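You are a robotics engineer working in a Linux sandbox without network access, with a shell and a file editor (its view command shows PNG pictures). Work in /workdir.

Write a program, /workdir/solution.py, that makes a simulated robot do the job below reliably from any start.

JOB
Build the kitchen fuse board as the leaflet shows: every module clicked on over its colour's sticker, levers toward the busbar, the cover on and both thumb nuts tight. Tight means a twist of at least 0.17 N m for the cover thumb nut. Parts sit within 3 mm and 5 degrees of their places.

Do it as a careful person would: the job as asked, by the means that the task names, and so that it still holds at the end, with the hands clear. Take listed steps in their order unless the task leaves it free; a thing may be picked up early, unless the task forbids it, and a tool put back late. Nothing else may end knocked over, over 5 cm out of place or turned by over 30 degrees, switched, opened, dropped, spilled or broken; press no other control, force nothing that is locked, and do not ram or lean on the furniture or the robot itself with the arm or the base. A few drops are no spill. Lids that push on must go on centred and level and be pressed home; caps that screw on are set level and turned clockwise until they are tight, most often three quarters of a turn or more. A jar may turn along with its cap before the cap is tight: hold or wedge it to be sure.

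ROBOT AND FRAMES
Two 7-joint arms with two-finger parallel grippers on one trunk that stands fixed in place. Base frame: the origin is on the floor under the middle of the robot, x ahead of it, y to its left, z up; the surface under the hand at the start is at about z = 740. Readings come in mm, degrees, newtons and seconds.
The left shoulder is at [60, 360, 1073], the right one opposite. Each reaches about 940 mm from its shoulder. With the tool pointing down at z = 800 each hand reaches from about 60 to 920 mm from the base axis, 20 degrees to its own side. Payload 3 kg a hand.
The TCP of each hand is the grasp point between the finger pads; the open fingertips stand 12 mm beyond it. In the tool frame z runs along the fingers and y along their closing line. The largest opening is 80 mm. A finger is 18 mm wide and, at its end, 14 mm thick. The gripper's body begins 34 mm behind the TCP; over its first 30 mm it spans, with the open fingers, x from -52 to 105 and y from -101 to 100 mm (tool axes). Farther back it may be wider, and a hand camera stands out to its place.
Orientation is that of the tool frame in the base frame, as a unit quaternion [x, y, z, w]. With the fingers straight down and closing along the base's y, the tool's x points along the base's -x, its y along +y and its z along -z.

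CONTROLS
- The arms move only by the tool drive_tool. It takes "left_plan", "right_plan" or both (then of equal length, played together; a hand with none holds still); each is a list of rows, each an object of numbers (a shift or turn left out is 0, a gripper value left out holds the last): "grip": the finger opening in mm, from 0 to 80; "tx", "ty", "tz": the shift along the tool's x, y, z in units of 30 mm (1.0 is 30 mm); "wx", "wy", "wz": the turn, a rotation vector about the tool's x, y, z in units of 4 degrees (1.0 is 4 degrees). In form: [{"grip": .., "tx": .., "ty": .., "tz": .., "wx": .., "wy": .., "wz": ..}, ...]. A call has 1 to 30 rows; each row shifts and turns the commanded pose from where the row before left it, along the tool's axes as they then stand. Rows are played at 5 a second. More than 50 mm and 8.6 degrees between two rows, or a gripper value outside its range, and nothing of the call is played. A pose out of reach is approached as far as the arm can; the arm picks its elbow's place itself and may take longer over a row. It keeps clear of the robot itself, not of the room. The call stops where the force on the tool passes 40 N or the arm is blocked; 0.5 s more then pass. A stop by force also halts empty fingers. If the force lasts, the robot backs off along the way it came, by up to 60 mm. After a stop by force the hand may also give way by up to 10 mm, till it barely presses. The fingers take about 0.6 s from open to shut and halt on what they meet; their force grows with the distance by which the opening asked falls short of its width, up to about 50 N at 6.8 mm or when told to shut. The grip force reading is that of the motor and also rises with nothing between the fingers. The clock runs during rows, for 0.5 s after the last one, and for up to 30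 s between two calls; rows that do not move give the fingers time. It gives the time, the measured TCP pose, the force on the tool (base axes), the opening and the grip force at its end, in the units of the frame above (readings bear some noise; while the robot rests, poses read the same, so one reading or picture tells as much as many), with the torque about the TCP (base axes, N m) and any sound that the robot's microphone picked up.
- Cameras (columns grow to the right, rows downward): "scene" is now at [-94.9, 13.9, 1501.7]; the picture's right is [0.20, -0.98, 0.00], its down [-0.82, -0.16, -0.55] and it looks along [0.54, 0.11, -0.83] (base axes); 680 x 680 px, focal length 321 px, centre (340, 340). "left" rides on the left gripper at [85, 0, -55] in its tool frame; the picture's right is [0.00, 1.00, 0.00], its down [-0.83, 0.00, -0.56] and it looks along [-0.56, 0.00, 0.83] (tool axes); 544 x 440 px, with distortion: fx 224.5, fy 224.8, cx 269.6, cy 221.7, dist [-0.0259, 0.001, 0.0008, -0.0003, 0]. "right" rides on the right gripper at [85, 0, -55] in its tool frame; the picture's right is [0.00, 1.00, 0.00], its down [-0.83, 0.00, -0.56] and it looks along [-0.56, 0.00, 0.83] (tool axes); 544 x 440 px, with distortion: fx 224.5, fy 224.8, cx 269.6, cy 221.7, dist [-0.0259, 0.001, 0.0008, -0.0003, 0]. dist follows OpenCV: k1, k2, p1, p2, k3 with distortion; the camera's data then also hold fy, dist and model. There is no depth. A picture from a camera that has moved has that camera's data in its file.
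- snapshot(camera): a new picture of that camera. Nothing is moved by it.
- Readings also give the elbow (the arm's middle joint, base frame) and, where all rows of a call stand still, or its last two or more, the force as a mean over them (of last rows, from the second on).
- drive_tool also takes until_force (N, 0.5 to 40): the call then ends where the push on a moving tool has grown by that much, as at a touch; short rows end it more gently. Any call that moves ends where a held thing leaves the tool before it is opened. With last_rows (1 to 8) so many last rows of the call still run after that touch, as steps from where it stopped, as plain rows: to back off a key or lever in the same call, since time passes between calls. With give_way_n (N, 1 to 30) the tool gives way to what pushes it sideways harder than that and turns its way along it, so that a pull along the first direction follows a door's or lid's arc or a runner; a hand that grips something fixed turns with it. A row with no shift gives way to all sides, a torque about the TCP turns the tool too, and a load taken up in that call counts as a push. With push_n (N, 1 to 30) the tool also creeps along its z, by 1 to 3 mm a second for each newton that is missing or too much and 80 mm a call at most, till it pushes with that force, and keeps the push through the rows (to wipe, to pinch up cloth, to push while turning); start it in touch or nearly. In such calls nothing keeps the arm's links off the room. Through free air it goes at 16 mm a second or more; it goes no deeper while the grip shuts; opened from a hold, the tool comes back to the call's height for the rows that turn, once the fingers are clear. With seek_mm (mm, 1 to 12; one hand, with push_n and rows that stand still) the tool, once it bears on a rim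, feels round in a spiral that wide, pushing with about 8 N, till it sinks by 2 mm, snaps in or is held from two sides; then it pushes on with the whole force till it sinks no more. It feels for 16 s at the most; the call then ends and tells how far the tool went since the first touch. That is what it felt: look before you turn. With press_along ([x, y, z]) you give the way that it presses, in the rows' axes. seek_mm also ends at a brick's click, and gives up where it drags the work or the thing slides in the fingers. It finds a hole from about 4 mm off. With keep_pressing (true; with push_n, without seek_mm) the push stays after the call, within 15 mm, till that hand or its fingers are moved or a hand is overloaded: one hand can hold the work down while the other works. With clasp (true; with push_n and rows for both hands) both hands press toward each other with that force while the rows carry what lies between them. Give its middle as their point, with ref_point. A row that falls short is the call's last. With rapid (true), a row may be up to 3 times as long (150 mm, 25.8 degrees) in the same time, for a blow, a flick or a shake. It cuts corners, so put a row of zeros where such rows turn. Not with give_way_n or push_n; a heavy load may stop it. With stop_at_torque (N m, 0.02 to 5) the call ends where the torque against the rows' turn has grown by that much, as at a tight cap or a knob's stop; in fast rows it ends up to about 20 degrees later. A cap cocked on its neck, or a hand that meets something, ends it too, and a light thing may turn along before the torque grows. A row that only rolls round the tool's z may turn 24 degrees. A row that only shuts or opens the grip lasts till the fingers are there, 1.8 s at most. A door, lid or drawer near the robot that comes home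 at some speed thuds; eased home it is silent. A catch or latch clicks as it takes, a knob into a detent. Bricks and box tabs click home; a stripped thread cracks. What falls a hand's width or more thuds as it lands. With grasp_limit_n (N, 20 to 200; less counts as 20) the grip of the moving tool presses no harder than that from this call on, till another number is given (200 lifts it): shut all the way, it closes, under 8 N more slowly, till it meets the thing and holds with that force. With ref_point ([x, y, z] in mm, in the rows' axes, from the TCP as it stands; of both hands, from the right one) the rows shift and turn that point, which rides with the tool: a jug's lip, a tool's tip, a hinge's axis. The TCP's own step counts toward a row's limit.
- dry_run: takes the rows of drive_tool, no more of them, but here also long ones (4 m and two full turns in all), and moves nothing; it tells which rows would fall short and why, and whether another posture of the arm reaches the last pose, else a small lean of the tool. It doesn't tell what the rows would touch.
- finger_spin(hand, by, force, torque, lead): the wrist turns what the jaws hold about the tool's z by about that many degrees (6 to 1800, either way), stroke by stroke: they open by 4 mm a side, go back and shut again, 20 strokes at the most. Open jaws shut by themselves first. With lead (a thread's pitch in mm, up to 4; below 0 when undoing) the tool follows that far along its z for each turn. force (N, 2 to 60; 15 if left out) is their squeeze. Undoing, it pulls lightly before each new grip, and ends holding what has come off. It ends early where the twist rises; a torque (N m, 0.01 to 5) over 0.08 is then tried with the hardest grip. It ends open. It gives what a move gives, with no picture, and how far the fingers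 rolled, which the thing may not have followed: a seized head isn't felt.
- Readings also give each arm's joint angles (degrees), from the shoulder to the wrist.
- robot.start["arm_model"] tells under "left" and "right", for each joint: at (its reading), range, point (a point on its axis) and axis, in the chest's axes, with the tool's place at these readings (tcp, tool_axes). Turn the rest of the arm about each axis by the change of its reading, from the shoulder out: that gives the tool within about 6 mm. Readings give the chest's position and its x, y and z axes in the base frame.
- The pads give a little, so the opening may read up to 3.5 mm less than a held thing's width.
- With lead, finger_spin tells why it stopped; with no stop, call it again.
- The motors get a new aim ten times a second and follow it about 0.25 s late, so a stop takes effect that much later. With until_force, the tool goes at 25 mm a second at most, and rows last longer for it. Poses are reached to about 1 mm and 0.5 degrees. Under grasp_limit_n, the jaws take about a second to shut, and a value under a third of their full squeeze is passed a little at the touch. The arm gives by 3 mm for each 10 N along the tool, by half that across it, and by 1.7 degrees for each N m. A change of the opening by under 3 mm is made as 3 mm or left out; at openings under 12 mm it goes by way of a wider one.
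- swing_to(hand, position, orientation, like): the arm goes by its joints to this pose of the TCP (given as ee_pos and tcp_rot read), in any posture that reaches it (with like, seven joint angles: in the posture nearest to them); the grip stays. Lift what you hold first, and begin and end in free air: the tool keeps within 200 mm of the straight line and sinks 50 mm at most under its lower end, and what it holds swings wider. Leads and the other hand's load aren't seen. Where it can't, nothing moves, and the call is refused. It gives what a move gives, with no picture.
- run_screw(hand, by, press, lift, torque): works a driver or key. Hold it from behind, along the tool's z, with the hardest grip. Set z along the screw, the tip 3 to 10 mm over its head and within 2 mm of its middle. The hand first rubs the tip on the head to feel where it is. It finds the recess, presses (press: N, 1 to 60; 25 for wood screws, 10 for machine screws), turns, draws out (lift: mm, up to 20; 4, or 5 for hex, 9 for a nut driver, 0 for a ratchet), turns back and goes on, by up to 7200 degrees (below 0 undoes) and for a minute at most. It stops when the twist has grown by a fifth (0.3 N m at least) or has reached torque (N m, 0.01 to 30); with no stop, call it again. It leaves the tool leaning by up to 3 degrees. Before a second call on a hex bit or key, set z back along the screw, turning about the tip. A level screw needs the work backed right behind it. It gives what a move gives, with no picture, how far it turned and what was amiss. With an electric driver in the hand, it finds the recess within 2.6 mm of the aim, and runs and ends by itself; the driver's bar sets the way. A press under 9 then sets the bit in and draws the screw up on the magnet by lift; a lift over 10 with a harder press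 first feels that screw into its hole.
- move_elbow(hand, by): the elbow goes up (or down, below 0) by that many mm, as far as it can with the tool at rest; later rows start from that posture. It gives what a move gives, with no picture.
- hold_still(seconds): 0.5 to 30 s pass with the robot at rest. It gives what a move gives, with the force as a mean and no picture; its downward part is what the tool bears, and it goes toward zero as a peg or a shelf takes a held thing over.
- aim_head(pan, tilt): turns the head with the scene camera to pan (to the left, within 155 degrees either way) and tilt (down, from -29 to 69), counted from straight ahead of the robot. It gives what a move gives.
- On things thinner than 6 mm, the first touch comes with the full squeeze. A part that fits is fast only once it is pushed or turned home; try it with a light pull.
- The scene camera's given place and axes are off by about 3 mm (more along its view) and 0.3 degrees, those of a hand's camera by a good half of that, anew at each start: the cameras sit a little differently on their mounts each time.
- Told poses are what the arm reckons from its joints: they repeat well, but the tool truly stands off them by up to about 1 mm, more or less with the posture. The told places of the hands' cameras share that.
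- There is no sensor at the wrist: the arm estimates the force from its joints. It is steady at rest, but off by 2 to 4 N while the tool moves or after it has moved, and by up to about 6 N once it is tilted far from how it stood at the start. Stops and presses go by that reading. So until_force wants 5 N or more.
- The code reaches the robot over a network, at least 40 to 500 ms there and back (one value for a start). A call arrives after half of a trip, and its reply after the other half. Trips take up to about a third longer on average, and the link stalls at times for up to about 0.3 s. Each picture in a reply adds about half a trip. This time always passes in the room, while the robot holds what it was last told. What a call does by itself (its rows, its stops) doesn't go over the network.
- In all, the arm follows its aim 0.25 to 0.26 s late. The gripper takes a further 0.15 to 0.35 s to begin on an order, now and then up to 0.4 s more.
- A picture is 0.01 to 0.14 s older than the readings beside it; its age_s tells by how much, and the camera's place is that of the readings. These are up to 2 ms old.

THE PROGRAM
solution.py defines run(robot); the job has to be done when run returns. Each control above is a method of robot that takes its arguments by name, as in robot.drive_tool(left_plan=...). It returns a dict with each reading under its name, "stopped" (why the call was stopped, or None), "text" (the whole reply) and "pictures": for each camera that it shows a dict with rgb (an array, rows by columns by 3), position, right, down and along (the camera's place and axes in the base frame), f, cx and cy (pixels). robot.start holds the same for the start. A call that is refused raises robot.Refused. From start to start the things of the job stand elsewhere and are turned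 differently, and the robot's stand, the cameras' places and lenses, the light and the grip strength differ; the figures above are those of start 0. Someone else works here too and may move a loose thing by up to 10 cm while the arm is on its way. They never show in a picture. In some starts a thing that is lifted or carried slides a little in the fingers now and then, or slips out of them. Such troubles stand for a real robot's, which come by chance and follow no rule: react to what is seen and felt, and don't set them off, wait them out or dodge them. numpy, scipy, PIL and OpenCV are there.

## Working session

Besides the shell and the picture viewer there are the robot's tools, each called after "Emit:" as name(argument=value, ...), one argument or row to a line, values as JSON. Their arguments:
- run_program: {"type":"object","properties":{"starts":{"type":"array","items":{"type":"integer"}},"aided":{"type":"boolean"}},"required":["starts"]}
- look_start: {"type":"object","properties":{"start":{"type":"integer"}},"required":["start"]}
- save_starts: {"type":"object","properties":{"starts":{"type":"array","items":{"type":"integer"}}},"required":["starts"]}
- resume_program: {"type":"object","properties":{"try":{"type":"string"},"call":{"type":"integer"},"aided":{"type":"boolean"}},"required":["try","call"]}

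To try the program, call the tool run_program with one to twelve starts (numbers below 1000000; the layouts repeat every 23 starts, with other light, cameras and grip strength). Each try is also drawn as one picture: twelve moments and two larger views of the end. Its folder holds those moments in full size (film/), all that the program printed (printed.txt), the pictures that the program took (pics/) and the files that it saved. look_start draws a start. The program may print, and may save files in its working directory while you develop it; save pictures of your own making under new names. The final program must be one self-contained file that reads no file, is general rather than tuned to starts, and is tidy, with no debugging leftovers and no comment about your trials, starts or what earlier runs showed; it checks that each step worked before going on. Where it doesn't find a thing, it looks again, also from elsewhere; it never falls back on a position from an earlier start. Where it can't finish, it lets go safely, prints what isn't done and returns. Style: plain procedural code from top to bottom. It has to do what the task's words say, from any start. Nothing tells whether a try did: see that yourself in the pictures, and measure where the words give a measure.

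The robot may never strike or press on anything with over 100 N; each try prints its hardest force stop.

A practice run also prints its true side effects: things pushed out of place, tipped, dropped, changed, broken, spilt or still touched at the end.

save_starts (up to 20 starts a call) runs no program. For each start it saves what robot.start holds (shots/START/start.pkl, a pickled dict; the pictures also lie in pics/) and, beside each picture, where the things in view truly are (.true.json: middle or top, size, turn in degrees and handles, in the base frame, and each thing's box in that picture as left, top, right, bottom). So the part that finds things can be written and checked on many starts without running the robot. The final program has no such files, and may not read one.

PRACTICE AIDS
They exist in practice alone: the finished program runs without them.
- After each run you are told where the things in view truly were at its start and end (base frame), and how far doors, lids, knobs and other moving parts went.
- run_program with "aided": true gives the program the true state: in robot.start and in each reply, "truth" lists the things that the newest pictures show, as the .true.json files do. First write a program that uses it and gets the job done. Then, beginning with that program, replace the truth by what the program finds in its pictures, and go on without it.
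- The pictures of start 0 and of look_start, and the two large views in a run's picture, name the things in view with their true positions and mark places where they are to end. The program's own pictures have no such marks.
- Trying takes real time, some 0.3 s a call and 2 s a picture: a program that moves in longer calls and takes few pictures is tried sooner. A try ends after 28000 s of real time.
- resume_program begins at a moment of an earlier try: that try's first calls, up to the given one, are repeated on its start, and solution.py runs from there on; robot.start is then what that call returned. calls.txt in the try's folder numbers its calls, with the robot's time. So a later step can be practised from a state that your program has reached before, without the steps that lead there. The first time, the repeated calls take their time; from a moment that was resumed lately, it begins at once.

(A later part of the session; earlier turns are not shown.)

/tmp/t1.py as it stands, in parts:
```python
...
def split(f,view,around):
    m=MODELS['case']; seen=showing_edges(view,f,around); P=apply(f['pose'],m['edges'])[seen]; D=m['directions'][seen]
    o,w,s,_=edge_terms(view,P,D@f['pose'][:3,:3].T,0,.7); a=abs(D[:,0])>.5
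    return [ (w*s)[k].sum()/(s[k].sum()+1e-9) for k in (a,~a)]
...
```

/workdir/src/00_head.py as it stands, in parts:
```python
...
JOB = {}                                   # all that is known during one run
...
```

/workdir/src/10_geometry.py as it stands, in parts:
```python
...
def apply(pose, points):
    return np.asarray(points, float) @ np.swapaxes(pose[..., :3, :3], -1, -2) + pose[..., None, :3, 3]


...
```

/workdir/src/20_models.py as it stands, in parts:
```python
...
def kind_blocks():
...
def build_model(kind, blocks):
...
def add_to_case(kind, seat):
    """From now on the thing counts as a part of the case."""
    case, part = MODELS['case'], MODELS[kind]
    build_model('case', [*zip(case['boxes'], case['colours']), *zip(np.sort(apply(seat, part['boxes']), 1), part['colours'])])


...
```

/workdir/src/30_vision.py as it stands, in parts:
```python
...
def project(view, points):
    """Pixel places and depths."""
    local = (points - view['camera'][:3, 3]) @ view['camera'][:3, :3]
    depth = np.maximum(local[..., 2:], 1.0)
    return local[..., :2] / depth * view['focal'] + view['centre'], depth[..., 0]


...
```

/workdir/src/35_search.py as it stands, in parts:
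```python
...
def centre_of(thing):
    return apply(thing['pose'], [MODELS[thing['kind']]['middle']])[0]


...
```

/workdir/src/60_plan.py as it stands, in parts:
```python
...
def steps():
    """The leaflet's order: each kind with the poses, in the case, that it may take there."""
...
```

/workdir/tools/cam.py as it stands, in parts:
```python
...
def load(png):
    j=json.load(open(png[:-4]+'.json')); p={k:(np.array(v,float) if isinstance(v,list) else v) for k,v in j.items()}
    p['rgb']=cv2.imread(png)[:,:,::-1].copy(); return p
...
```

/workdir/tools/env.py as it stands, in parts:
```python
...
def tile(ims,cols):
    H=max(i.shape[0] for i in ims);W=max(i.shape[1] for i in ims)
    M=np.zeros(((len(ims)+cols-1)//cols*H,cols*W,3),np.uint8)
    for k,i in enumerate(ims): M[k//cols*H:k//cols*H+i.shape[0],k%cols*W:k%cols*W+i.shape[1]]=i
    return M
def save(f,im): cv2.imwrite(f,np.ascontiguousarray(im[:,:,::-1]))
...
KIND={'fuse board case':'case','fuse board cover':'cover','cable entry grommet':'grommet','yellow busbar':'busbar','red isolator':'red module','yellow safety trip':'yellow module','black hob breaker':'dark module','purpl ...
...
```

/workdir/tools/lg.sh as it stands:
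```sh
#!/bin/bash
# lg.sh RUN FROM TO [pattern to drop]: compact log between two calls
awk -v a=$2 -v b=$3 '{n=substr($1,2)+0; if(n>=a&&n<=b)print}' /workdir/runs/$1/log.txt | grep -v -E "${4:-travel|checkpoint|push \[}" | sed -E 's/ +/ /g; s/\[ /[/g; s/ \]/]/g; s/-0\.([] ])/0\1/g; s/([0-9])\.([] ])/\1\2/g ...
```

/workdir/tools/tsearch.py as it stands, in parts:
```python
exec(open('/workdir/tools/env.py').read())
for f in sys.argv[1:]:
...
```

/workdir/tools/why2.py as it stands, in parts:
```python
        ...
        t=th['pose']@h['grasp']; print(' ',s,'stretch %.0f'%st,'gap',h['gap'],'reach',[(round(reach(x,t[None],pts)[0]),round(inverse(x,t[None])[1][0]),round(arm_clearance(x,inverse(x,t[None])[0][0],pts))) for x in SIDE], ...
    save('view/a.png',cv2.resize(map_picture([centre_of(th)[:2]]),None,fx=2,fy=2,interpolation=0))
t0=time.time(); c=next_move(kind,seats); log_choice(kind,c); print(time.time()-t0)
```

Emit:
run_program(
  starts=[24,25,26,27,28,29,30,31,32,33,34,35],
  aided=true,
)

```text
start 24: the program ran to its end; ended at 828 s after 481 calls; force stops 1, the hardest at 40 N; side effects: none; picture: runs/036_start24/film.png
truly, at the start (base frame, mm): fuse board case middle [522.0, 87.0, 776.0], turned 172.0 degrees; cable entry grommet middle [346.0, 207.0, 751.0], turned 129.0 degrees; cable entry grommet middle [245.0, 97.0, 751.0], turned -54.0 degrees; cable entry grommet middle [358.0, -27.0, 751.0], turned -125.0 degrees; yellow busbar middle [565.0, 236.0, 753.0], turned -179.0 degrees; fuse board cover middle [557.0, -120.0, 754.0], turned 177.0 degrees; red isolator middle [342.0, -178.0, 758.0], turned 51.0 degrees; yellow safety trip middle [259.0, -140.0, 758.0], turned -8.0 degrees; black hob breaker middle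 [775.0, -8.0, 777.0], turned 179.0 degrees; purple oven breaker middle [869.0, -95.0, 777.0], turned -179.0 degrees; blue worktop breaker middle [403.0, -70.0, 777.0], turned 180.0 degrees; orange washer breaker middle [741.0, 146.0, 777.0], turned -176.0 degrees; pink fridge breaker middle [759.0, -119.0, 777.0], turned -168.0 degrees; green lighting breaker middle [707.0, 22.0, 777.0], turned -174.0 degrees; blanking module middle [907.0, 209.0, 749.0], turned -16.0 degrees; rail end stop middle [815.0, 110.0, 759.0], turned -151.0 degrees
truly, at the end (base frame, mm): fuse board case middle [522.0, 87.0, 776.0], turned 172.0 degrees; cable entry grommet middle [537.0, 45.0, 755.0], turned -5.0 degrees; cable entry grommet middle [506.0, 46.0, 754.0], turned -6.0 degrees; cable entry grommet middle [516.0, 114.0, 755.0], turned 107.0 degrees; yellow busbar middle [484.0, 242.0, 758.0], turned 66.0 degrees; fuse board cover middle [557.0, -120.0, 754.0], turned 177.0 degrees; red isolator middle [342.0, -178.0, 758.0], turned 51.0 degrees; yellow safety trip middle [259.0, -140.0, 758.0], turned -8.0 degrees; black hob breaker middle [775.0, -8.0, 777.0], turned 179.0 degrees; purple oven breaker middle [869.0, -95.0, 777.0], turned -179.0 degrees; blue worktop breaker middle [403.0, -70.0, 777.0], turned 180.0 degrees; orange washer breaker middle [741.0, 146.0, 777.0], turned -176.0 degrees; pink fridge breaker middle [759.0, -119.0, 777.0], turned -168.0 degrees; green lighting breaker middle [707.0, 22.0, 777.0], turned -174.0 degrees; blanking module middle [907.0, 209.0, 749.0], turned -16.0 degrees; rail end stop middle [815.0, 110.0, 759.0], turned -151.0 degrees
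survey 232  ['grommet', 'grommet']
survey 261  ['grommet', 'grommet']
survey 334  ['busbar', 'grommet', 'grommet']
survey 363  ['grommet', 'grommet']

start 25: the program ran to its end; ended at 1267 s after 839 calls; force stops 1, the hardest at 40 N; side effects: none; picture: runs/036_start25/film.png
truly, at the start (base frame, mm): fuse board case middle [564.0, -25.0, 776.0], turned 180.0 degrees; cable entry grommet middle [279.0, -42.0, 751.0], turned -82.0 degrees; cable entry grommet middle [364.0, -250.0, 751.0], turned 113.0 degrees; cable entry grommet middle [310.0, -78.0, 751.0], turned 97.0 degrees; yellow busbar middle [282.0, 52.0, 753.0], turned 178.0 degrees; fuse board cover middle [579.0, -226.0, 754.0], turned -180.0 degrees; red isolator middle [537.0, 137.0, 758.0], turned 104.0 degrees; yellow safety trip middle [271.0, -288.0, 758.0], turned -115.0 degrees; black hob breaker middle [794.0, -41.0, 777.0], turned 172.0 degrees; purple oven breaker middle [884.0, -88.0, 777.0], turned 180.0 degrees; blue worktop breaker middle [391.0, -175.0, 777.0], turned 160.0 degrees; orange washer breaker middle [694.0, 120.0, 777.0], turned 165.0 degrees; pink fridge breaker middle [848.0, -93.0, 777.0], turned 179.0 degrees; green lighting breaker middle [731.0, 19.0, 777.0], turned -155.0 degrees; blanking module middle [822.0, -243.0, 749.0], turned 175.0 degrees; rail end stop middle [804.0, 41.0, 759.0], turned 166.0 degrees
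truly, at the end (base frame, mm): fuse board case middle [564.0, -25.0, 776.0], turned 180.0 degrees; cable entry grommet middle [563.0, -104.0, 758.0], turned 180.0 degrees; cable entry grommet middle [511.0, -103.0, 758.0], turned -1.0 degrees; cable entry grommet middle [615.0, -104.0, 758.0], turned 0.0 degrees; yellow busbar middle [513.0, 33.0, 757.0], turned 172.0 degrees; fuse board cover middle [579.0, -226.0, 754.0], turned -180.0 degrees; red isolator middle [635.0, 145.0, 758.0], turned -107.0 degrees; yellow safety trip middle [586.0, 78.0, 792.0], turned 177.0 degrees; black hob breaker middle [794.0, -41.0, 777.0], turned 172.0 degrees; purple oven breaker middle [884.0, -88.0, 777.0], turned 180.0 degrees; blue worktop breaker middle [391.0, -175.0, 777.0], turned 160.0 degrees; orange washer breaker middle [696.0, 122.0, 777.0], turned 168.0 degrees; pink fridge breaker middle [848.0, -93.0, 777.0], turned 179.0 degrees; green lighting breaker middle [731.0, 19.0, 777.0], turned -155.0 degrees; blanking module middle [822.0, -243.0, 749.0], turned 175.0 degrees; rail end stop middle [804.0, 41.0, 759.0], turned 166.0 degrees
88 grommet failed
survey 130  
survey 337  ['busbar']
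survey 366  ['busbar']
survey 687  ['busbar']
survey 716  ['busbar']
survey 794  ['busbar']

start 26: the program ran to its end; ended at 1513 s after 828 calls; force stops 0; side effects: none; picture: runs/036_start26/film.png
truly, at the start (base frame, mm): fuse board case middle [569.0, -14.0, 776.0], turned -178.0 degrees; cable entry grommet middle [519.0, 223.0, 751.0], turned -28.0 degrees; cable entry grommet middle [241.0, -46.0, 751.0], turned -118.0 degrees; cable entry grommet middle [300.0, -34.0, 751.0], turned 13.0 degrees; yellow busbar middle [253.0, 152.0, 753.0], turned 60.0 degrees; fuse board cover middle [570.0, -207.0, 754.0], turned 180.0 degrees; red isolator middle [389.0, -269.0, 758.0], turned 105.0 degrees; yellow safety trip middle [318.0, -110.0, 758.0], turned -158.0 degrees; black hob breaker middle [792.0, -31.0, 777.0], turned -173.0 degrees; purple oven breaker middle [754.0, -221.0, 777.0], turned -172.0 degrees; blue worktop breaker middle [408.0, -159.0, 777.0], turned -179.0 degrees; orange washer breaker middle [734.0, 63.0, 777.0], turned -173.0 degrees; pink fridge breaker middle [814.0, -199.0, 777.0], turned 147.0 degrees; green lighting breaker middle [745.0, -74.0, 777.0], turned 175.0 degrees; blanking module middle [812.0, 162.0, 749.0], turned 3.0 degrees; rail end stop middle [871.0, -88.0, 759.0], turned -158.0 degrees
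truly, at the end (base frame, mm): fuse board case middle [569.0, -14.0, 776.0], turned -178.0 degrees; cable entry grommet middle [623.0, -91.0, 758.0], turned -178.0 degrees; cable entry grommet middle [571.0, -93.0, 758.0], turned 2.0 degrees; cable entry grommet middle [520.0, -94.0, 758.0], turned -178.0 degrees; yellow busbar middle [265.0, 146.0, 744.0], turned 54.0 degrees; fuse board cover middle [570.0, -207.0, 754.0], turned 180.0 degrees; red isolator middle [674.0, 23.0, 782.0], turned -180.0 degrees; yellow safety trip middle [655.0, 233.0, 777.0], turned 61.0 degrees; black hob breaker middle [792.0, -31.0, 777.0], turned -173.0 degrees; purple oven breaker middle [754.0, -221.0, 777.0], turned -172.0 degrees; blue worktop breaker middle [408.0, -159.0, 777.0], turned -179.0 degrees; orange washer breaker middle [734.0, 63.0, 777.0], turned -173.0 degrees; pink fridge breaker middle [814.0, -199.0, 777.0], turned 147.0 degrees; green lighting breaker middle [745.0, -74.0, 777.0], turned 175.0 degrees; blanking module middle [812.0, 162.0, 749.0], turned 3.0 degrees; rail end stop middle [871.0, -88.0, 759.0], turned -158.0 degrees
194 busbar failed
survey 236  ['busbar']
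busbar NO PLAN
236 busbar failed
survey 280  ['busbar']
busbar NO PLAN
280 busbar failed
survey 324  ['busbar']
busbar NO PLAN
324 busbar failed
survey 368  ['busbar']
busbar NO PLAN
368 busbar failed
survey 412  ['busbar']
busbar NO PLAN
412 busbar failed
busbar NO PLAN
survey 618 ['neutral bar'] 
survey 647 ['neutral bar']

start 27: the program ran to its end; ended at 1108 s after 717 calls; force stops 0; side effects: none; picture: runs/036_start27/film.png
truly, at the start (base frame, mm): fuse board case middle [565.0, 20.0, 776.0], turned -179.0 degrees; cable entry grommet middle [361.0, 225.0, 751.0], turned -156.0 degrees; cable entry grommet middle [429.0, 263.0, 751.0], turned -38.0 degrees; cable entry grommet middle [294.0, -188.0, 751.0], turned 114.0 degrees; yellow busbar middle [234.0, 44.0, 753.0], turned 97.0 degrees; fuse board cover middle [570.0, -157.0, 754.0], turned 180.0 degrees; red isolator middle [303.0, -99.0, 777.0], turned 163.0 degrees; yellow safety trip middle [308.0, 64.0, 758.0], turned 178.0 degrees; black hob breaker middle [791.0, -6.0, 777.0], turned 170.0 degrees; purple oven breaker middle [899.0, -118.0, 777.0], turned 168.0 degrees; blue worktop breaker middle [399.0, -168.0, 777.0], turned 175.0 degrees; orange washer breaker middle [674.0, 181.0, 777.0], turned 160.0 degrees; pink fridge breaker middle [742.0, -141.0, 777.0], turned -162.0 degrees; green lighting breaker middle [745.0, 12.0, 777.0], turned 180.0 degrees; blanking module middle [563.0, 242.0, 749.0], turned 169.0 degrees; rail end stop middle [838.0, -56.0, 759.0], turned -161.0 degrees
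truly, at the end (base frame, mm): fuse board case middle [565.0, 20.0, 776.0], turned -179.0 degrees; cable entry grommet middle [618.0, -58.0, 758.0], turned 1.0 degrees; cable entry grommet middle [566.0, -58.0, 758.0], turned -179.0 degrees; cable entry grommet middle [515.0, -59.0, 758.0], turned 1.0 degrees; yellow busbar middle [554.0, 69.0, 757.0], turned -179.0 degrees; fuse board cover middle [570.0, -157.0, 754.0], turned -180.0 degrees; red isolator middle [646.0, 22.0, 783.0], turned -179.0 degrees; yellow safety trip middle [610.0, 21.0, 783.0], turned -179.0 degrees; black hob breaker middle [640.0, 23.0, 850.0], turned 178.0 degrees; purple oven breaker middle [675.0, 18.0, 805.0], turned -180.0 degrees; blue worktop breaker middle [483.0, -98.0, 806.0], turned 176.0 degrees; orange washer breaker middle [532.0, 13.0, 786.0], turned -169.0 degrees; pink fridge breaker middle [605.0, -166.0, 777.0], turned -59.0 degrees; green lighting breaker middle [745.0, 12.0, 777.0], turned 180.0 degrees; blanking module middle [563.0, 242.0, 749.0], turned 169.0 degrees; rail end stop middle [838.0, -56.0, 759.0], turned -161.0 degrees

start 28: the program ran to its end; ended at 1070 s after 850 calls; force stops 1, the hardest at 40 N; side effects: none; picture: runs/036_start28/film.png
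truly, at the start (base frame, mm): fuse board case middle [524.0, 126.0, 776.0], turned 178.0 degrees; cable entry grommet middle [258.0, -16.0, 751.0], turned 63.0 degrees; cable entry grommet middle [537.0, 288.0, 751.0], turned -159.0 degrees; cable entry grommet middle [251.0, 46.0, 751.0], turned -132.0 degrees; yellow busbar middle [360.0, 125.0, 753.0], turned 80.0 degrees; fuse board cover middle [555.0, -67.0, 754.0], turned -178.0 degrees; red isolator middle [306.0, -103.0, 758.0], turned -11.0 degrees; yellow safety trip middle [317.0, 308.0, 758.0], turned -125.0 degrees; black hob breaker middle [747.0, -59.0, 777.0], turned -145.0 degrees; purple oven breaker middle [875.0, -17.0, 777.0], turned 174.0 degrees; blue worktop breaker middle [394.0, -39.0, 777.0], turned 177.0 degrees; orange washer breaker middle [774.0, 156.0, 777.0], turned -166.0 degrees; pink fridge breaker middle [799.0, 43.0, 777.0], turned -144.0 degrees; green lighting breaker middle [716.0, 93.0, 777.0], turned -159.0 degrees; blanking module middle [690.0, 310.0, 749.0], turned 151.0 degrees; rail end stop middle [796.0, 291.0, 759.0], turned -166.0 degrees
truly, at the end (base frame, mm): fuse board case middle [523.0, 125.0, 776.0], turned 178.0 degrees; cable entry grommet middle [469.0, 48.0, 758.0], turned 178.0 degrees; cable entry grommet middle [572.0, 45.0, 758.0], turned -2.0 degrees; cable entry grommet middle [520.0, 47.0, 758.0], turned -2.0 degrees; yellow busbar middle [515.0, 174.0, 757.0], turned 178.0 degrees; fuse board cover middle [555.0, -67.0, 754.0], turned -178.0 degrees; red isolator middle [604.0, 122.0, 783.0], turned 178.0 degrees; yellow safety trip middle [568.0, 123.0, 783.0], turned 178.0 degrees; black hob breaker middle [541.0, 125.0, 783.0],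 turned 178.0 degrees; purple oven breaker middle [523.0, 125.0, 783.0], turned 178.0 degrees; blue worktop breaker middle [505.0, 126.0, 783.0], turned 178.0 degrees; orange washer breaker middle [723.0, -78.0, 780.0], turned -168.0 degrees; pink fridge breaker middle [663.0, 69.0, 780.0], turned -175.0 degrees; green lighting breaker middle [302.0, -51.0, 749.0], turned 122.0 degrees; blanking module middle [435.0, 102.0, 769.0], turned 149.0 degrees; rail end stop middle [683.0, 180.0, 745.0], turned -6.0 degrees

start 29: the program ran to its end; ended at 1411 s after 1090 calls; force stops 0; side effects: none; picture: runs/036_start29/film.png
truly, at the start (base frame, mm): fuse board case middle [575.0, 23.0, 776.0], turned -178.0 degrees; cable entry grommet middle [354.0, 196.0, 751.0], turned -97.0 degrees; cable entry grommet middle [495.0, 156.0, 751.0], turned -156.0 degrees; cable entry grommet middle [409.0, 3.0, 751.0], turned 8.0 degrees; yellow busbar middle [224.0, -5.0, 753.0], turned -90.0 degrees; fuse board cover middle [563.0, -166.0, 754.0], turned 179.0 degrees; red isolator middle [339.0, -216.0, 758.0], turned 79.0 degrees; yellow safety trip middle [384.0, 114.0, 758.0], turned 102.0 degrees; black hob breaker middle [796.0, -41.0, 777.0], turned 177.0 degrees; purple oven breaker middle [890.0, -15.0, 777.0], turned 179.0 degrees; blue worktop breaker middle [403.0, -120.0, 777.0], turned 180.0 degrees; orange washer breaker middle [743.0, 57.0, 777.0], turned 163.0 degrees; pink fridge breaker middle [774.0, -165.0, 777.0], turned -150.0 degrees; green lighting breaker middle [759.0, -54.0, 777.0], turned 179.0 degrees; blanking module middle [614.0, 255.0, 749.0], turned -170.0 degrees; rail end stop middle [826.0, 190.0, 759.0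], turned -147.0 degrees
truly, at the end (base frame, mm): fuse board case middle [575.0, 24.0, 776.0], turned -178.0 degrees; cable entry grommet middle [577.0, -54.0, 758.0], turned 2.0 degrees; cable entry grommet middle [629.0, -53.0, 758.0], turned 1.0 degrees; cable entry grommet middle [525.0, -56.0, 758.0], turned 1.0 degrees; yellow busbar middle [564.0, 72.0, 757.0], turned -178.0 degrees; fuse board cover middle [531.0, 209.0, 781.0], turned 53.0 degrees; red isolator middle [656.0, 26.0, 783.0], turned -179.0 degrees; yellow safety trip middle [620.0, 25.0, 783.0], turned -179.0 degrees; black hob breaker middle [593.0, 24.0, 783.0], turned -179.0 degrees; purple oven breaker middle [575.0, 24.0, 783.0], turned -178.0 degrees; blue worktop breaker middle [557.0, 23.0, 783.0], turned -179.0 degrees; orange washer breaker middle [539.0, 23.0, 783.0], turned -179.0 degrees; pink fridge breaker middle [521.0, 22.0, 783.0], turned -178.0 degrees; green lighting breaker middle [576.0, 145.0, 810.0], turned -127.0 degrees; blanking module middle [425.0, -25.0, 766.0], turned -178.0 degrees; rail end stop middle [691.0, 27.0, 764.0], turned 2.0 degrees
133 grommet failed
survey 177

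start 30: the program ran to its end; ended at 1341 s after 1078 calls; force stops 1, the hardest at 43 N; side effects: none; picture: runs/036_start30/film.png
truly, at the start (base frame, mm): fuse board case middle [578.0, 76.0, 776.0], turned -111.0 degrees; cable entry grommet middle [557.0, -116.0, 751.0], turned -46.0 degrees; cable entry grommet middle [353.0, -326.0, 751.0], turned 155.0 degrees; cable entry grommet middle [420.0, 117.0, 751.0], turned -5.0 degrees; yellow busbar middle [313.0, 105.0, 753.0], turned -125.0 degrees; fuse board cover middle [567.0, -262.0, 754.0], turned 176.0 degrees; red isolator middle [351.0, -223.0, 777.0], turned 180.0 degrees; yellow safety trip middle [250.0, -156.0, 758.0], turned -94.0 degrees; black hob breaker middle [785.0, -195.0, 777.0], turned -162.0 degrees; purple oven breaker middle [895.0, -189.0, 777.0], turned 178.0 degrees; blue worktop breaker middle [404.0, -248.0, 777.0], turned 175.0 degrees; orange washer breaker middle [732.0, -16.0, 777.0], turned -171.0 degrees; pink fridge breaker middle [786.0, -78.0, 777.0], turned 165.0 degrees; green lighting breaker middle [729.0, -194.0, 777.0], turned 172.0 degrees; blanking module middle [837.0, 69.0, 749.0], turned 103.0 degrees; rail end stop middle [728.0, -98.0, 759.0], turned -179.0 degrees
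truly, at the end (base frame, mm): fuse board case middle [577.0, 75.0, 776.0], turned -111.0 degrees; cable entry grommet middle [650.0, 47.0, 758.0], turned -111.0 degrees; cable entry grommet middle [631.0, -1.0, 758.0], turned 69.0 degrees; cable entry grommet middle [669.0, 96.0, 758.0], turned -111.0 degrees; yellow busbar middle [528.0, 84.0, 757.0], turned -111.0 degrees; fuse board cover middle [597.0, -8.0, 793.0], turned -126.0 degrees; red isolator middle [607.0, 151.0, 783.0], turned -111.0 degrees; yellow safety trip middle [594.0, 117.0, 783.0], turned -112.0 degrees; black hob breaker middle [584.0, 92.0, 783.0], turned -111.0 degrees; purple oven breaker middle [577.0, 75.0, 783.0], turned -112.0 degrees; blue worktop breaker middle [571.0, 59.0, 783.0], turned -112.0 degrees; orange washer breaker middle [564.0, 42.0, 783.0], turned -111.0 degrees; pink fridge breaker middle [558.0, 25.0, 783.0], turned -111.0 degrees; green lighting breaker middle [551.0, 8.0, 783.0], turned -111.0 degrees; blanking module middle [544.0, -9.0, 779.0], turned 69.0 degrees; cover thumb nut middle [401.0, 30.0, 748.0], turned -179.0 degrees
35 grommet failed
survey 79

start 31: the program ran to its end; ended at 1547 s after 1211 calls; force stops 1, the hardest at 44 N; side effects: none; picture: runs/036_start31/film.png
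truly, at the start (base frame, mm): fuse board case middle [576.0, 35.0, 776.0], turned -177.0 degrees; cable entry grommet middle [391.0, 51.0, 751.0], turned 168.0 degrees; cable entry grommet middle [522.0, 260.0, 751.0], turned 35.0 degrees; cable entry grommet middle [270.0, 23.0, 751.0], turned -19.0 degrees; yellow busbar middle [304.0, 157.0, 753.0], turned 79.0 degrees; fuse board cover middle [574.0, -166.0, 754.0], turned 177.0 degrees; red isolator middle [340.0, -216.0, 758.0], turned 18.0 degrees; yellow safety trip middle [251.0, -159.0, 758.0], turned 9.0 degrees; black hob breaker middle [785.0, -54.0, 777.0], turned 174.0 degrees; purple oven breaker middle [879.0, -84.0, 777.0], turned -179.0 degrees; blue worktop breaker middle [389.0, -17.0, 777.0], turned 149.0 degrees; orange washer breaker middle [767.0, 118.0, 777.0], turned -171.0 degrees; pink fridge breaker middle [827.0, -83.0, 777.0], turned 174.0 degrees; green lighting breaker middle [739.0, -37.0, 777.0], turned 170.0 degrees; blanking module middle [841.0, 162.0, 749.0], turned -2.0 degrees; rail end stop middle [832.0, 55.0, 759.0], turned -165.0 degrees
truly, at the end (base frame, mm): fuse board case middle [575.0, 35.0, 776.0], turned -177.0 degrees; fuse board cover middle [574.0, 35.0, 784.0], turned -177.0 degrees; red isolator middle [656.0, 39.0, 783.0], turned -177.0 degrees; yellow safety trip middle [620.0, 37.0, 783.0], turned -178.0 degrees; black hob breaker middle [593.0, 36.0, 783.0], turned -178.0 degrees; purple oven breaker middle [575.0, 35.0, 783.0], turned -178.0 degrees; blue worktop breaker middle [557.0, 35.0, 783.0], turned -178.0 degrees; orange washer breaker middle [539.0, 34.0, 783.0], turned -177.0 degrees; pink fridge breaker middle [521.0, 33.0, 783.0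], turned -178.0 degrees; green lighting breaker middle [503.0, 32.0, 783.0], turned -177.0 degrees; blanking module middle [485.0, 31.0, 779.0], turned 3.0 degrees; cover thumb nut middle [432.0, 53.0, 748.0], turned -94.0 degrees; cover thumb nut middle [675.0, -1.0, 806.0], turned 171.0 degrees; fuse board leaflet middle [570.0, -369.0, 873.0], turned 180.0 degrees
35 grommet failed
survey 77

start 32: the program ran to its end; ended at 1495 s after 813 calls; force stops 0; side effects: none; picture: runs/036_start32/film.png
truly, at the start (base frame, mm): fuse board case middle [584.0, 33.0, 776.0], turned 178.0 degrees; cable entry grommet middle [357.0, -46.0, 751.0], turned 166.0 degrees; cable entry grommet middle [340.0, -231.0, 751.0], turned -54.0 degrees; cable entry grommet middle [470.0, 177.0, 751.0], turned 140.0 degrees; yellow busbar middle [401.0, 220.0, 753.0], turned 85.0 degrees; fuse board cover middle [582.0, -176.0, 754.0], turned 179.0 degrees; red isolator middle [336.0, -124.0, 777.0], turned 173.0 degrees; yellow safety trip middle [239.0, -146.0, 777.0], turned 180.0 degrees; black hob breaker middle [791.0, 72.0, 777.0], turned -171.0 degrees; purple oven breaker middle [901.0, -47.0, 777.0], turned -179.0 degrees; blue worktop breaker middle [398.0, -134.0, 777.0], turned -178.0 degrees; orange washer breaker middle [659.0, 198.0, 777.0], turned 148.0 degrees; pink fridge breaker middle [815.0, -161.0, 777.0], turned 161.0 degrees; green lighting breaker middle [746.0, -111.0, 777.0], turned 165.0 degrees; blanking module middle [551.0, 224.0, 749.0], turned -65.0 degrees; rail end stop middle [757.0, 154.0, 759.0], turned -163.0 degrees
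truly, at the end (base frame, mm): fuse board case middle [583.0, 33.0, 776.0], turned 177.0 degrees; cable entry grommet middle [528.0, -43.0, 758.0], turned -3.0 degrees; cable entry grommet middle [579.0, -46.0, 758.0], turned 177.0 degrees; cable entry grommet middle [632.0, -48.0, 758.0], turned -3.0 degrees; yellow busbar middle [380.0, 226.0, 810.0], turned 133.0 degrees; fuse board cover middle [582.0, -177.0, 754.0], turned 180.0 degrees; red isolator middle [584.0, -23.0, 795.0], turned 177.0 degrees; yellow safety trip middle [490.0, -59.0, 783.0], turned 84.0 degrees; black hob breaker middle [791.0, 72.0, 777.0], turned -171.0 degrees; purple oven breaker middle [901.0, -47.0, 777.0], turned -179.0 degrees; blue worktop breaker middle [398.0, -134.0, 777.0], turned -178.0 degrees; orange washer breaker middle [659.0, 198.0, 777.0], turned 148.0 degrees; pink fridge breaker middle [815.0, -161.0, 777.0], turned 161.0 degrees; green lighting breaker middle [746.0, -111.0, 777.0], turned 165.0 degrees; blanking module middle [551.0, 224.0, 749.0], turned -65.0 degrees; rail end stop middle [757.0, 154.0, 759.0], turned -163.0 degrees
225 busbar failed
survey 267  
314 busbar failed
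survey 359 ['busbar'] 
survey 388 ['busbar'] 
busbar NO PLAN
388 busbar failed
survey 417 ['busbar'] 
survey 446 ['busbar'] 
busbar NO PLAN
446 busbar failed
survey 475 ['busbar'] 
survey 504 ['busbar'] 
busbar NO PLAN
504 busbar failed
survey 533 ['busbar'] 
survey 562 ['busbar'] 
busbar NO PLAN
562 busbar failed
busbar NO PLAN

start 33: the program ran to its end; ended at 1329 s after 890 calls; force stops 0; side effects: none; picture: runs/036_start33/film.png
truly, at the start (base frame, mm): fuse board case middle [579.0, -48.0, 776.0], turned 179.0 degrees; cable entry grommet middle [599.0, 135.0, 751.0], turned -20.0 degrees; cable entry grommet middle [240.0, -284.0, 751.0], turned 147.0 degrees; cable entry grommet middle [487.0, 214.0, 751.0], turned -88.0 degrees; yellow busbar middle [292.0, 167.0, 753.0], turned 109.0 degrees; fuse board cover middle [575.0, -243.0, 754.0], turned 178.0 degrees; red isolator middle [323.0, -98.0, 758.0], turned -44.0 degrees; yellow safety trip middle [357.0, -356.0, 758.0], turned -104.0 degrees; black hob breaker middle [784.0, -133.0, 777.0], turned -168.0 degrees; purple oven breaker middle [882.0, -258.0, 777.0], turned -164.0 degrees; blue worktop breaker middle [386.0, -249.0, 777.0], turned 159.0 degrees; orange washer breaker middle [753.0, -28.0, 777.0], turned -166.0 degrees; pink fridge breaker middle [858.0, -154.0, 777.0], turned -168.0 degrees; green lighting breaker middle [735.0, -142.0, 777.0], turned 177.0 degrees; blanking module middle [800.0, -259.0, 749.0], turned 5.0 degrees; rail end stop middle [834.0, -20.0, 759.0], turned -164.0 degrees
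truly, at the end (base frame, mm): fuse board case middle [577.0, -48.0, 776.0], turned 178.0 degrees; cable entry grommet middle [626.0, -128.0, 758.0], turned 178.0 degrees; cable entry grommet middle [522.0, -125.0, 758.0], turned -2.0 degrees; cable entry grommet middle [574.0, -127.0, 758.0], turned -2.0 degrees; yellow busbar middle [568.0, 1.0, 757.0], turned 178.0 degrees; fuse board cover middle [575.0, -243.0, 754.0], turned 178.0 degrees; red isolator middle [657.0, -51.0, 783.0], turned 178.0 degrees; yellow safety trip middle [621.0, -50.0, 783.0], turned 178.0 degrees; black hob breaker middle [594.0, -49.0, 783.0], turned 178.0 degrees; purple oven breaker middle [691.0, -4.0, 781.0], turned 178.0 degrees; blue worktop breaker middle [549.0, -28.0, 791.0], turned 178.0 degrees; orange washer breaker middle [609.0, -1.0, 798.0], turned 88.0 degrees; pink fridge breaker middle [680.0, -68.0, 822.0], turned 175.0 degrees; green lighting breaker middle [721.0, -75.0, 777.0], turned -178.0 degrees; blanking module middle [800.0, -259.0, 749.0], turned 5.0 degrees; rail end stop middle [834.0, -20.0, 759.0], turned -164.0 degrees
491 yellow module failed
survey 533

start 34: the program ran to its end; ended at 1369 s after 1047 calls; force stops 0; side effects: none; picture: runs/036_start34/film.png
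truly, at the start (base frame, mm): fuse board case middle [591.0, 124.0, 776.0], turned 98.0 degrees; cable entry grommet middle [258.0, -182.0, 751.0], turned -4.0 degrees; cable entry grommet middle [241.0, 80.0, 751.0], turned 86.0 degrees; cable entry grommet middle [296.0, 199.0, 751.0], turned 67.0 degrees; yellow busbar middle [388.0, 46.0, 753.0], turned 78.0 degrees; fuse board cover middle [572.0, -143.0, 754.0], turned -173.0 degrees; red isolator middle [354.0, -123.0, 777.0], turned 176.0 degrees; yellow safety trip middle [271.0, -100.0, 758.0], turned 96.0 degrees; black hob breaker middle [775.0, -152.0, 777.0], turned -148.0 degrees; purple oven breaker middle [911.0, -66.0, 777.0], turned -174.0 degrees; blue worktop breaker middle [403.0, -163.0, 777.0], turned -176.0 degrees; orange washer breaker middle [733.0, 138.0, 777.0], turned -159.0 degrees; pink fridge breaker middle [801.0, -27.0, 777.0], turned -176.0 degrees; green lighting breaker middle [733.0, 8.0, 777.0], turned -179.0 degrees; blanking module middle [787.0, 96.0, 773.0], turned -175.0 degrees; rail end stop middle [858.0, -16.0, 759.0], turned 157.0 degrees
truly, at the end (base frame, mm): fuse board case middle [591.0, 123.0, 776.0], turned 98.0 degrees; cable entry grommet middle [505.0, 164.0, 758.0], turned -82.0 degrees; cable entry grommet middle [513.0, 112.0, 758.0], turned 98.0 degrees; fuse board cover middle [440.0, -65.0, 769.0], turned 92.0 degrees; red isolator middle [602.0, 43.0, 783.0], turned 99.0 degrees; yellow safety trip middle [597.0, 79.0, 783.0], turned 98.0 degrees; black hob breaker middle [593.0, 106.0, 783.0], turned 98.0 degrees; purple oven breaker middle [591.0, 123.0, 783.0], turned 98.0 degrees; blue worktop breaker middle [588.0, 141.0, 783.0],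 turned 98.0 degrees; orange washer breaker middle [585.0, 159.0, 783.0], turned 98.0 degrees; pink fridge breaker middle [583.0, 177.0, 783.0], turned 98.0 degrees; green lighting breaker middle [615.0, 218.0, 797.0], turned 60.0 degrees; blanking module middle [533.0, 225.0, 774.0], turned -82.0 degrees; rail end stop middle [564.0, 188.0, 778.0], turned 99.0 degrees; cover thumb nut middle [298.0, 307.0, 748.0], turned 69.0 degrees; rail end stop middle [727.0, 22.0, 745.0], turned 75.0 degrees
84 grommet failed
survey 126

start 35: the program ran to its end; ended at 1924 s after 1304 calls; force stops 0; side effects: none; picture: runs/036_start35/film.png
truly, at the start (base frame, mm): fuse board case middle [570.0, 35.0, 776.0], turned 180.0 degrees; cable entry grommet middle [405.0, 2.0, 751.0], turned -95.0 degrees; cable entry grommet middle [488.0, 179.0, 751.0], turned 77.0 degrees; cable entry grommet middle [324.0, 5.0, 751.0], turned -149.0 degrees; yellow busbar middle [422.0, 205.0, 753.0], turned -94.0 degrees; fuse board cover middle [569.0, -151.0, 754.0], turned 180.0 degrees; red isolator middle [345.0, -88.0, 777.0], turned 179.0 degrees; yellow safety trip middle [263.0, -80.0, 777.0], turned -165.0 degrees; black hob breaker middle [787.0, 4.0, 777.0], turned -159.0 degrees; purple oven breaker middle [900.0, -90.0, 777.0], turned -158.0 degrees; blue worktop breaker middle [391.0, -176.0, 777.0], turned -177.0 degrees; orange washer breaker middle [692.0, 194.0, 777.0], turned -162.0 degrees; pink fridge breaker middle [811.0, -109.0, 777.0], turned -175.0 degrees; green lighting breaker middle [729.0, -61.0, 777.0], turned -172.0 degrees; blanking module middle [747.0, -174.0, 749.0], turned -175.0 degrees; rail end stop middle [856.0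, 130.0, 759.0], turned 168.0 degrees
truly, at the end (base frame, mm): fuse board case middle [570.0, 36.0, 776.0], turned 180.0 degrees; cable entry grommet middle [570.0, -43.0, 758.0], turned 0.0 degrees; cable entry grommet middle [622.0, -43.0, 758.0], turned 180.0 degrees; cable entry grommet middle [518.0, -43.0, 758.0], turned 0.0 degrees; yellow busbar middle [560.0, 84.0, 757.0], turned 180.0 degrees; fuse board cover middle [681.0, 177.0, 793.0], turned -69.0 degrees; red isolator middle [651.0, 36.0, 783.0], turned 180.0 degrees; yellow safety trip middle [615.0, 36.0, 783.0], turned 180.0 degrees; black hob breaker middle [588.0, 36.0, 783.0], turned -180.0 degrees; purple oven breaker middle [570.0, 36.0, 783.0], turned 180.0 degrees; blue worktop breaker middle [552.0, 36.0, 783.0], turned -180.0 degrees; orange washer breaker middle [534.0, 36.0, 783.0], turned 180.0 degrees; pink fridge breaker middle [516.0, 36.0, 783.0], turned 180.0 degrees; green lighting breaker middle [498.0, 36.0, 783.0], turned 180.0 degrees; blanking module middle [590.0, 138.0, 768.0], turned 90.0 degrees; rail end stop middle [687.0, 69.0, 772.0], turned 1.0 degrees
731 white module failed
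survey 773  
779 white module failed
survey 821  
survey 850  
869 white module failed
survey 913  
survey 942  
white module NO PLAN
942 white module failed
survey 986  
survey 1015  
1024 white module failed
survey 1067  ['white module']
survey 1096  ['white module']
1107 white module failed
white module NO PLAN
```

```bash
cd /workdir && export OMP_NUM_THREADS=1; D='travel|checkpoint|push \[|fit (case|load|after)|##'; W=170 tools/lg.sh 036_start26 165 240 "$D" | sed -E 's/survey:.*(busbar [^;]*);.*/survey \1/'; grep -o 'busbar \[[^;]*;' runs/036_start26/log.txt | head -3;  echo; W=170 tools/lg.sh 036_start32 165 320 "$D|survey"; grep -o 'busbar \[[^;]*;' runs/036_start32/log.txt | head -3; echo;  W=170 tools/lg.sh 036_start35 715 1110 "$D|survey"; grep -o 'white module \[[^;]*;' runs/036_start35/log.txt
```

```text
[174] seated [-0.5 0.3 -0.3] [0.3 -1.4 -0.4]
[174] === busbar [251.7 151.1 754.3] right site 0 [-1 4.3 25.5] y60 p0 > y-178 p0 slack 13 worth 20 SEAT
[180] fit seen busbar shift [1 0.6 -0.3] turn [0 0 0.1] sharp 0.69 n 320 [0.61, 0.61, 0.45]
[182] fit seen busbar shift [0.5 0.6 0.2] turn [0 0 0] sharp 0.65 n 327 [0.59, 0.6, 0.39]
[189] gripped 15.0 of 15.9 off [-0.3 0.3 0.2]
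[191] ! swing_to ['stopped (right hand): the held thing left the tool']
[192] put back 0.0
[236] survey: cover [570 -207] up 0.61; case [569 -16] up 0.49; red module [388 -269] (0, -90, 0) 0.58; yellow module [318 -110] (0, -90, 0) 0.53; green module [745 -74] 
[236] === busbar NO PLAN
busbar [252 151] up 0.29;
busbar [265 145] ASKEW [0.0, -0.93, 0.35] 0.33;
busbar [265 145] ASKEW [0.0, -0.94, 0.33] 0.35;

[167] gripped 11.2 of 12.0 off [-0.2 -0.2 -0.1]
[184] ! {'push_n': 9, 'seek_mm': 3} ['the left tool went since the first touch: [-1.6, 1.1, -19.9]', 'it sank and bears again, or is held from two sides']
[206] seated [-0.2 -0.6 -1.1] [0 0.2 0.8]
[206] === busbar [401.2 219.4 753.5] right site 0 [-1 4.3 25.5] y85 p0 > y177 p0 slack 13 worth 20 SEAT
[212] fit seen busbar shift [-0.7 0.2 -0.6] turn [0 0.1 0.1] sharp 0.72 n 337 [0.6, 0.6, 0.38]
[214] fit seen busbar shift [0.7 0.8 -0.5] turn [0 0 0] sharp 0.70 n 312 [0.61, 0.61, 0.52]
[220] gripped 14.8 of 15.9 off [0.5 -0.2 0.6]
[222] ! swing_to ['stopped (right hand): the held thing left the tool']
[223] put back 0.0
[267] === busbar [422.9 205.1 748] left site 1 [0 -5.2 13.5] y-79 p-30 > y-30 p60 slack 14 worth 24 to [374.5 216.2]
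[273] fit seen busbar shift [-3.7 5.3 -2.1] turn [0 0 -0.2] sharp 0.52 n 116 [0.43, 0.5, 0.49]
[275] fit seen busbar shift [2.1 -1 -0.2] turn [0 0 0.1] sharp 0.31 n 139 [0.22, 0.28, 0.26]
[284] gripped 26.0 of 27.0 off [0 0.1 0.6]
[286] ! swing_to ['it found no way there; nothing moved']
[286] swing refused [13.5 8.8 8 153.8 88.4 23.7 -142.6] [25 24.7 0 122.2 -4.3 93 -2.7] 70 False
[296] set down at -1.1 over table 58.7 50.0
[298] === busbar [377.7 229.8 809.9] left site 0 [-7.5 4.3 24.5] y60 p55 > y150 p-35 slack 13 worth 24 to [379.6 233.7]
[303] fit seen busbar shift [7 -0.6 -0.1] turn [0 0 6.1] sharp 0.27 n 111 [0.11, 0.12, 0.15]
[305] fit seen busbar shift [-0.6 0.1 -0.1] turn [0 0 1.7] sharp 0.25 n 130 [0.16, 0.14, 0.11]
[312] gripped 6.4 of 15.9 off [0 -0.2 -0.3]
busbar [401 219] up 0.26;
busbar [423 205] (-90, 0, 0) 0.33;

[717] fit seen white module shift [-0.3 0 0.4] turn [-0.1 0 0.3] sharp 0.65 n 168 [0.64, 0.64, 0.64]
[719] fit seen white module shift [0.3 0.2 0.4] turn [-0.1 0 -0.3] sharp 0.58 n 178 [0.57, 0.57, 0.57]
[726] gripped 44.0 of 45.0 off [-0.5 0 -0.1]
[728] ! swing_to ['stopped (left hand): the held thing left the tool']
[729] put back 0.0
[773] === white module [701.3 -277.9 772.7] right site 0 [8 0 64.5] y90 p27 > y180 p27 slack 14 worth 16 SEAT
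[779] fit seen white module shift [-8.1 3.7 0] turn [0 0 0.8] sharp 0.18 n 144 [0.03, 0.07, 0.05]
[850] === white module [695.8 -279.1 772.9] right site 0 [6 0 64.5] y-91 p-7 > y0 p-7 slack 14 worth 16 SEAT
[856] fit seen white module shift [-3.8 1.2 0] turn [0 0 1.1] sharp 0.19 n 175 [0.12, 0.18, 0.16]
[858] fit seen white module shift [-0.1 -1.1 -0.3] turn [0 0 -1.1] sharp 0.15 n 182 [0.13, 0.11, 0.13]
[867] gripped 0.0 of 45.0 off [0 0 -0.5]
[942] === white module NO PLAN
[1015] === white module [706.1 -284.3 773.2] right site 0 [10 0 64.5] y75 p37 > y180 p37 slack 14 worth 12 SEAT
[1021] fit seen white module shift [-8.5 -4.3 0] turn [0 0 9.5] sharp 0.14 n 137 [0.06, 0.13, 0.1]
[1023] fit seen white module shift [0.6 -2.3 -0.1] turn [0 0 0.4] sharp 0.11 n 149 [0.07, 0.09, 0.06]
[1096] === white module [590.2 142.6 758.3] left site 0 [0 0 67.5] y42 p45 > y180 p-27 slack 9 worth 27 to [502.5 245]
[1102] fit seen white module shift [3.2 -6.9 -0.3] turn [-0.2 0.1 -10.4] sharp 0.21 n 159 [0.09, 0.18, 0.2]
[1104] fit seen white module shift [0.1 -0.4 0] turn [-0.2 0.5 -0.8] sharp 0.21 n 165 [0.2, 0.21, 0.18]
[1107] === white module NO PLAN
[1107] === end stop [856.1 130 758.6] left site 0 [8 0 33.5] y169 p15 > y0 p15 slack 14 worth 15 SEAT
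white module [ 748 -174] (0, 90, 0) 0.40;
white module [ 701 -278] up 0.12;
white module [585 148] (0, 90, 0) 0.08;
white module [ 696 -279] up 0.10;
white module [586 147] (0, 90, 0) 0.09;
white module [586 147] (0, 90, 0) 0.10;
white module [ 707 -283] up 0.09;
white module [ 706 -284] up 0.10;
white module [589 145] ASKEW [-0.91, -0.01, 0.41] 0.09;
white module [590 143] ASKEW [-0.95, 0.0, 0.31] 0.13;
```

```bash
cd /workdir && export OMP_NUM_THREADS=1; cat > tools/drops.py <<'E'
exec(open('/workdir/tools/env.py').read())
KIND['cover thumb nut']='nut'
def load_drop(f):
    D=pickle.load(open(f,'rb')); JOB.update(D['state'])
    build_model('case',kind_blocks()['case'])
    for k,seats in steps()[:len(steps())-len(JOB['to do'])]: add_to_case(k,seats[0])
    for v in D['views']: v['image']=cv2.imdecode(v['image'],1)
    D['name']=f.split('start')[1].replace('/drop','_')[:-4]
    c=[t for t in D['truth'] if KIND.get(t['name'])==D['lost']['kind'] or D['lost']['kind'].endswith(' bar') and D['lost']['kind'] in t['name']]
    D['true']=min(c,key=lambda t:np.linalg.norm(centre_of(D['lost'])[:2]-t['centre'][:2])) if c else None
    return D
def crop(view,point,size=200,mm=170):
    uv,d=project(view,np.array([point])); half=mm/2*view['focal']/d[0]; s=size/2/half
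    return cv2.warpAffine((255*(view['image']/255)**.8).astype(np.uint8),np.array([[s,0,-s*(uv[0,0]-half)],[0,s,-s*(uv[0,1]-half)]]),(size,size),flags=cv2.INTER_CUBIC),lambda P:(project(view,P)[0]-uv[0]+half)*s
FILES=sorted(glob.glob('/workdir/runs/036*/drop*.pkl'))
E
python - <<'E'
exec(open('/workdir/tools/drops.py').read())
ims=[]
for f in FILES:
    D=load_drop(f); t=D['true']; p=np.array(t['centre']) if t else centre_of(D['lost'])
    loc=apply(np.linalg.inv(JOB['case']['pose']),[p])[0]
    print(D['name'],D['lost']['kind'],len(D['views']),loc.round().astype(int),t and t['tilt'],'off %.0f'%np.linalg.norm(p[:2]-centre_of(D['lost'])[:2]),end=' | ')
    v=min(D['views'],key=lambda v:np.linalg.norm(project(v,p[None])[0][0]-(270,200)))
    im,_=crop(v,p,190,200); cv2.putText(im,D['name']+' '+D['lost']['kind'][:6],(3,12),0,.42,(255,255,0),1); ims.append(im)
save('view/a.png',tile(ims,8))
E
```

```text
24_0072 grommet 8 [-19  41  16] 0 off 49 | 24_0117 grommet 8 [ 9 44 15] 111 off 29 | 24_0183 grommet 8 [ 9 44 15] 111 off 37 | 24_0481 neutral bar 8 [-25 -22 107] None off 0 | 25_0278 busbar 8 [ 50 -60  17] 0 off 40 | 25_0463 neutral bar 8 [ 98 -62 127] None off 0 | 25_0525 earth bar 8 [-78 -18 113] None off 0 | 25_0615 red module 8 [ -64 -172   19] 90 off 103 | 25_0839 yellow module 8 [ -22 -103   52] 30 off 59 | 26_0480 neutral bar 8 [ 43  46 130] None off 0 | 26_0569 earth bar 8 [  82 -210   76] None off 0 | 26_0738 red module 8 [-107  -34   42] 61 off 37 | 26_0828 yellow module 8 [ -94 -244   37] 0 off 1 | 27_0542 dark module 8 [-75  -2 110] 4 off 57 | 27_0589 purple module 8 [-110    3   65] 14 off 84 | 27_0633 blue module 8 [ 84 117  66] 1 off 91 | 27_0674 orange module 8 [34  6 46] 7 off 7 | 27_0717 pink module 8 [-37 186  37] 90 off 144 | 28_0661 orange module 8 [-207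  196   40] 90 off 242 | 28_0704 pink module 8 [-142   52   40] 90 off 68 | 28_0746 green module 8 [215 184   9] 90 off 232 | 28_0808 white module 8 [87 26 29] 78 off 47 | 28_0850 end stop 8 [-158  -61    5] 90 off 74 | 29_0859 green module 8 [-34 113  38] 89 off 156 | 29_0931 white module 8 [151  45  26] 93 off 76 | 29_0976 end stop 8 [-115   -1   24] 14 off 11 | 29_1019 end stop 8 [-115   -1   24] 14 off 219 | 29_1090 cover 8 [  40 -187   41] 12 off 34 | 30_1078 cover 8 [71 48 53] 30 off 85 | 31_1168 nut 8 [-104   56  154] None off 0 | 31_1211 nut 8 [121 -42 137] None off 0 | 32_0634 neutral bar 8 [ 45  58 104] None off 0 | 32_0726 earth bar 8 [-23  50 100] None off 0 | 32_0769 red module 8 [-3 56 56] 27 off 96 | 32_0813 yellow module 8 [90 96 44] 92 off 141 | 33_0713 purple module 8 [-114  -45   40] 134 off 101 | 33_0758 blue module 8 [ 26 -19  51] 90 off 21 | 33_0802 orange module 8 [-33 -48  58] 90 off 82 | 33_0846 pink module 8 [-106   17   81] 51 off 85 | 33_0890 green module 8 [-147   23   37] 0 off 75 | 34_0860 green module 8 [ 90 -38  57] 37 off 41 | 34_0901 white module 8 [110  42  34] 95 off 46 | 34_0942 end stop 8 [-176 -246   19] 0 off 255 | 34_0983 end stop 8 [68 16 38] 20 off 41 | 34_1047 cover 8 [-165  175   29] 11 off 84 | 35_1152 end stop 8 [-117  -34   32] 102 off 35 | 35_1193 end stop 8 [-117  -34   32] 102 off 118 | 35_1258 cover 8 [-111 -141   53] 30 off 40 | 35_1304 nut 8 [-106   55  184] None off 0 | 
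```

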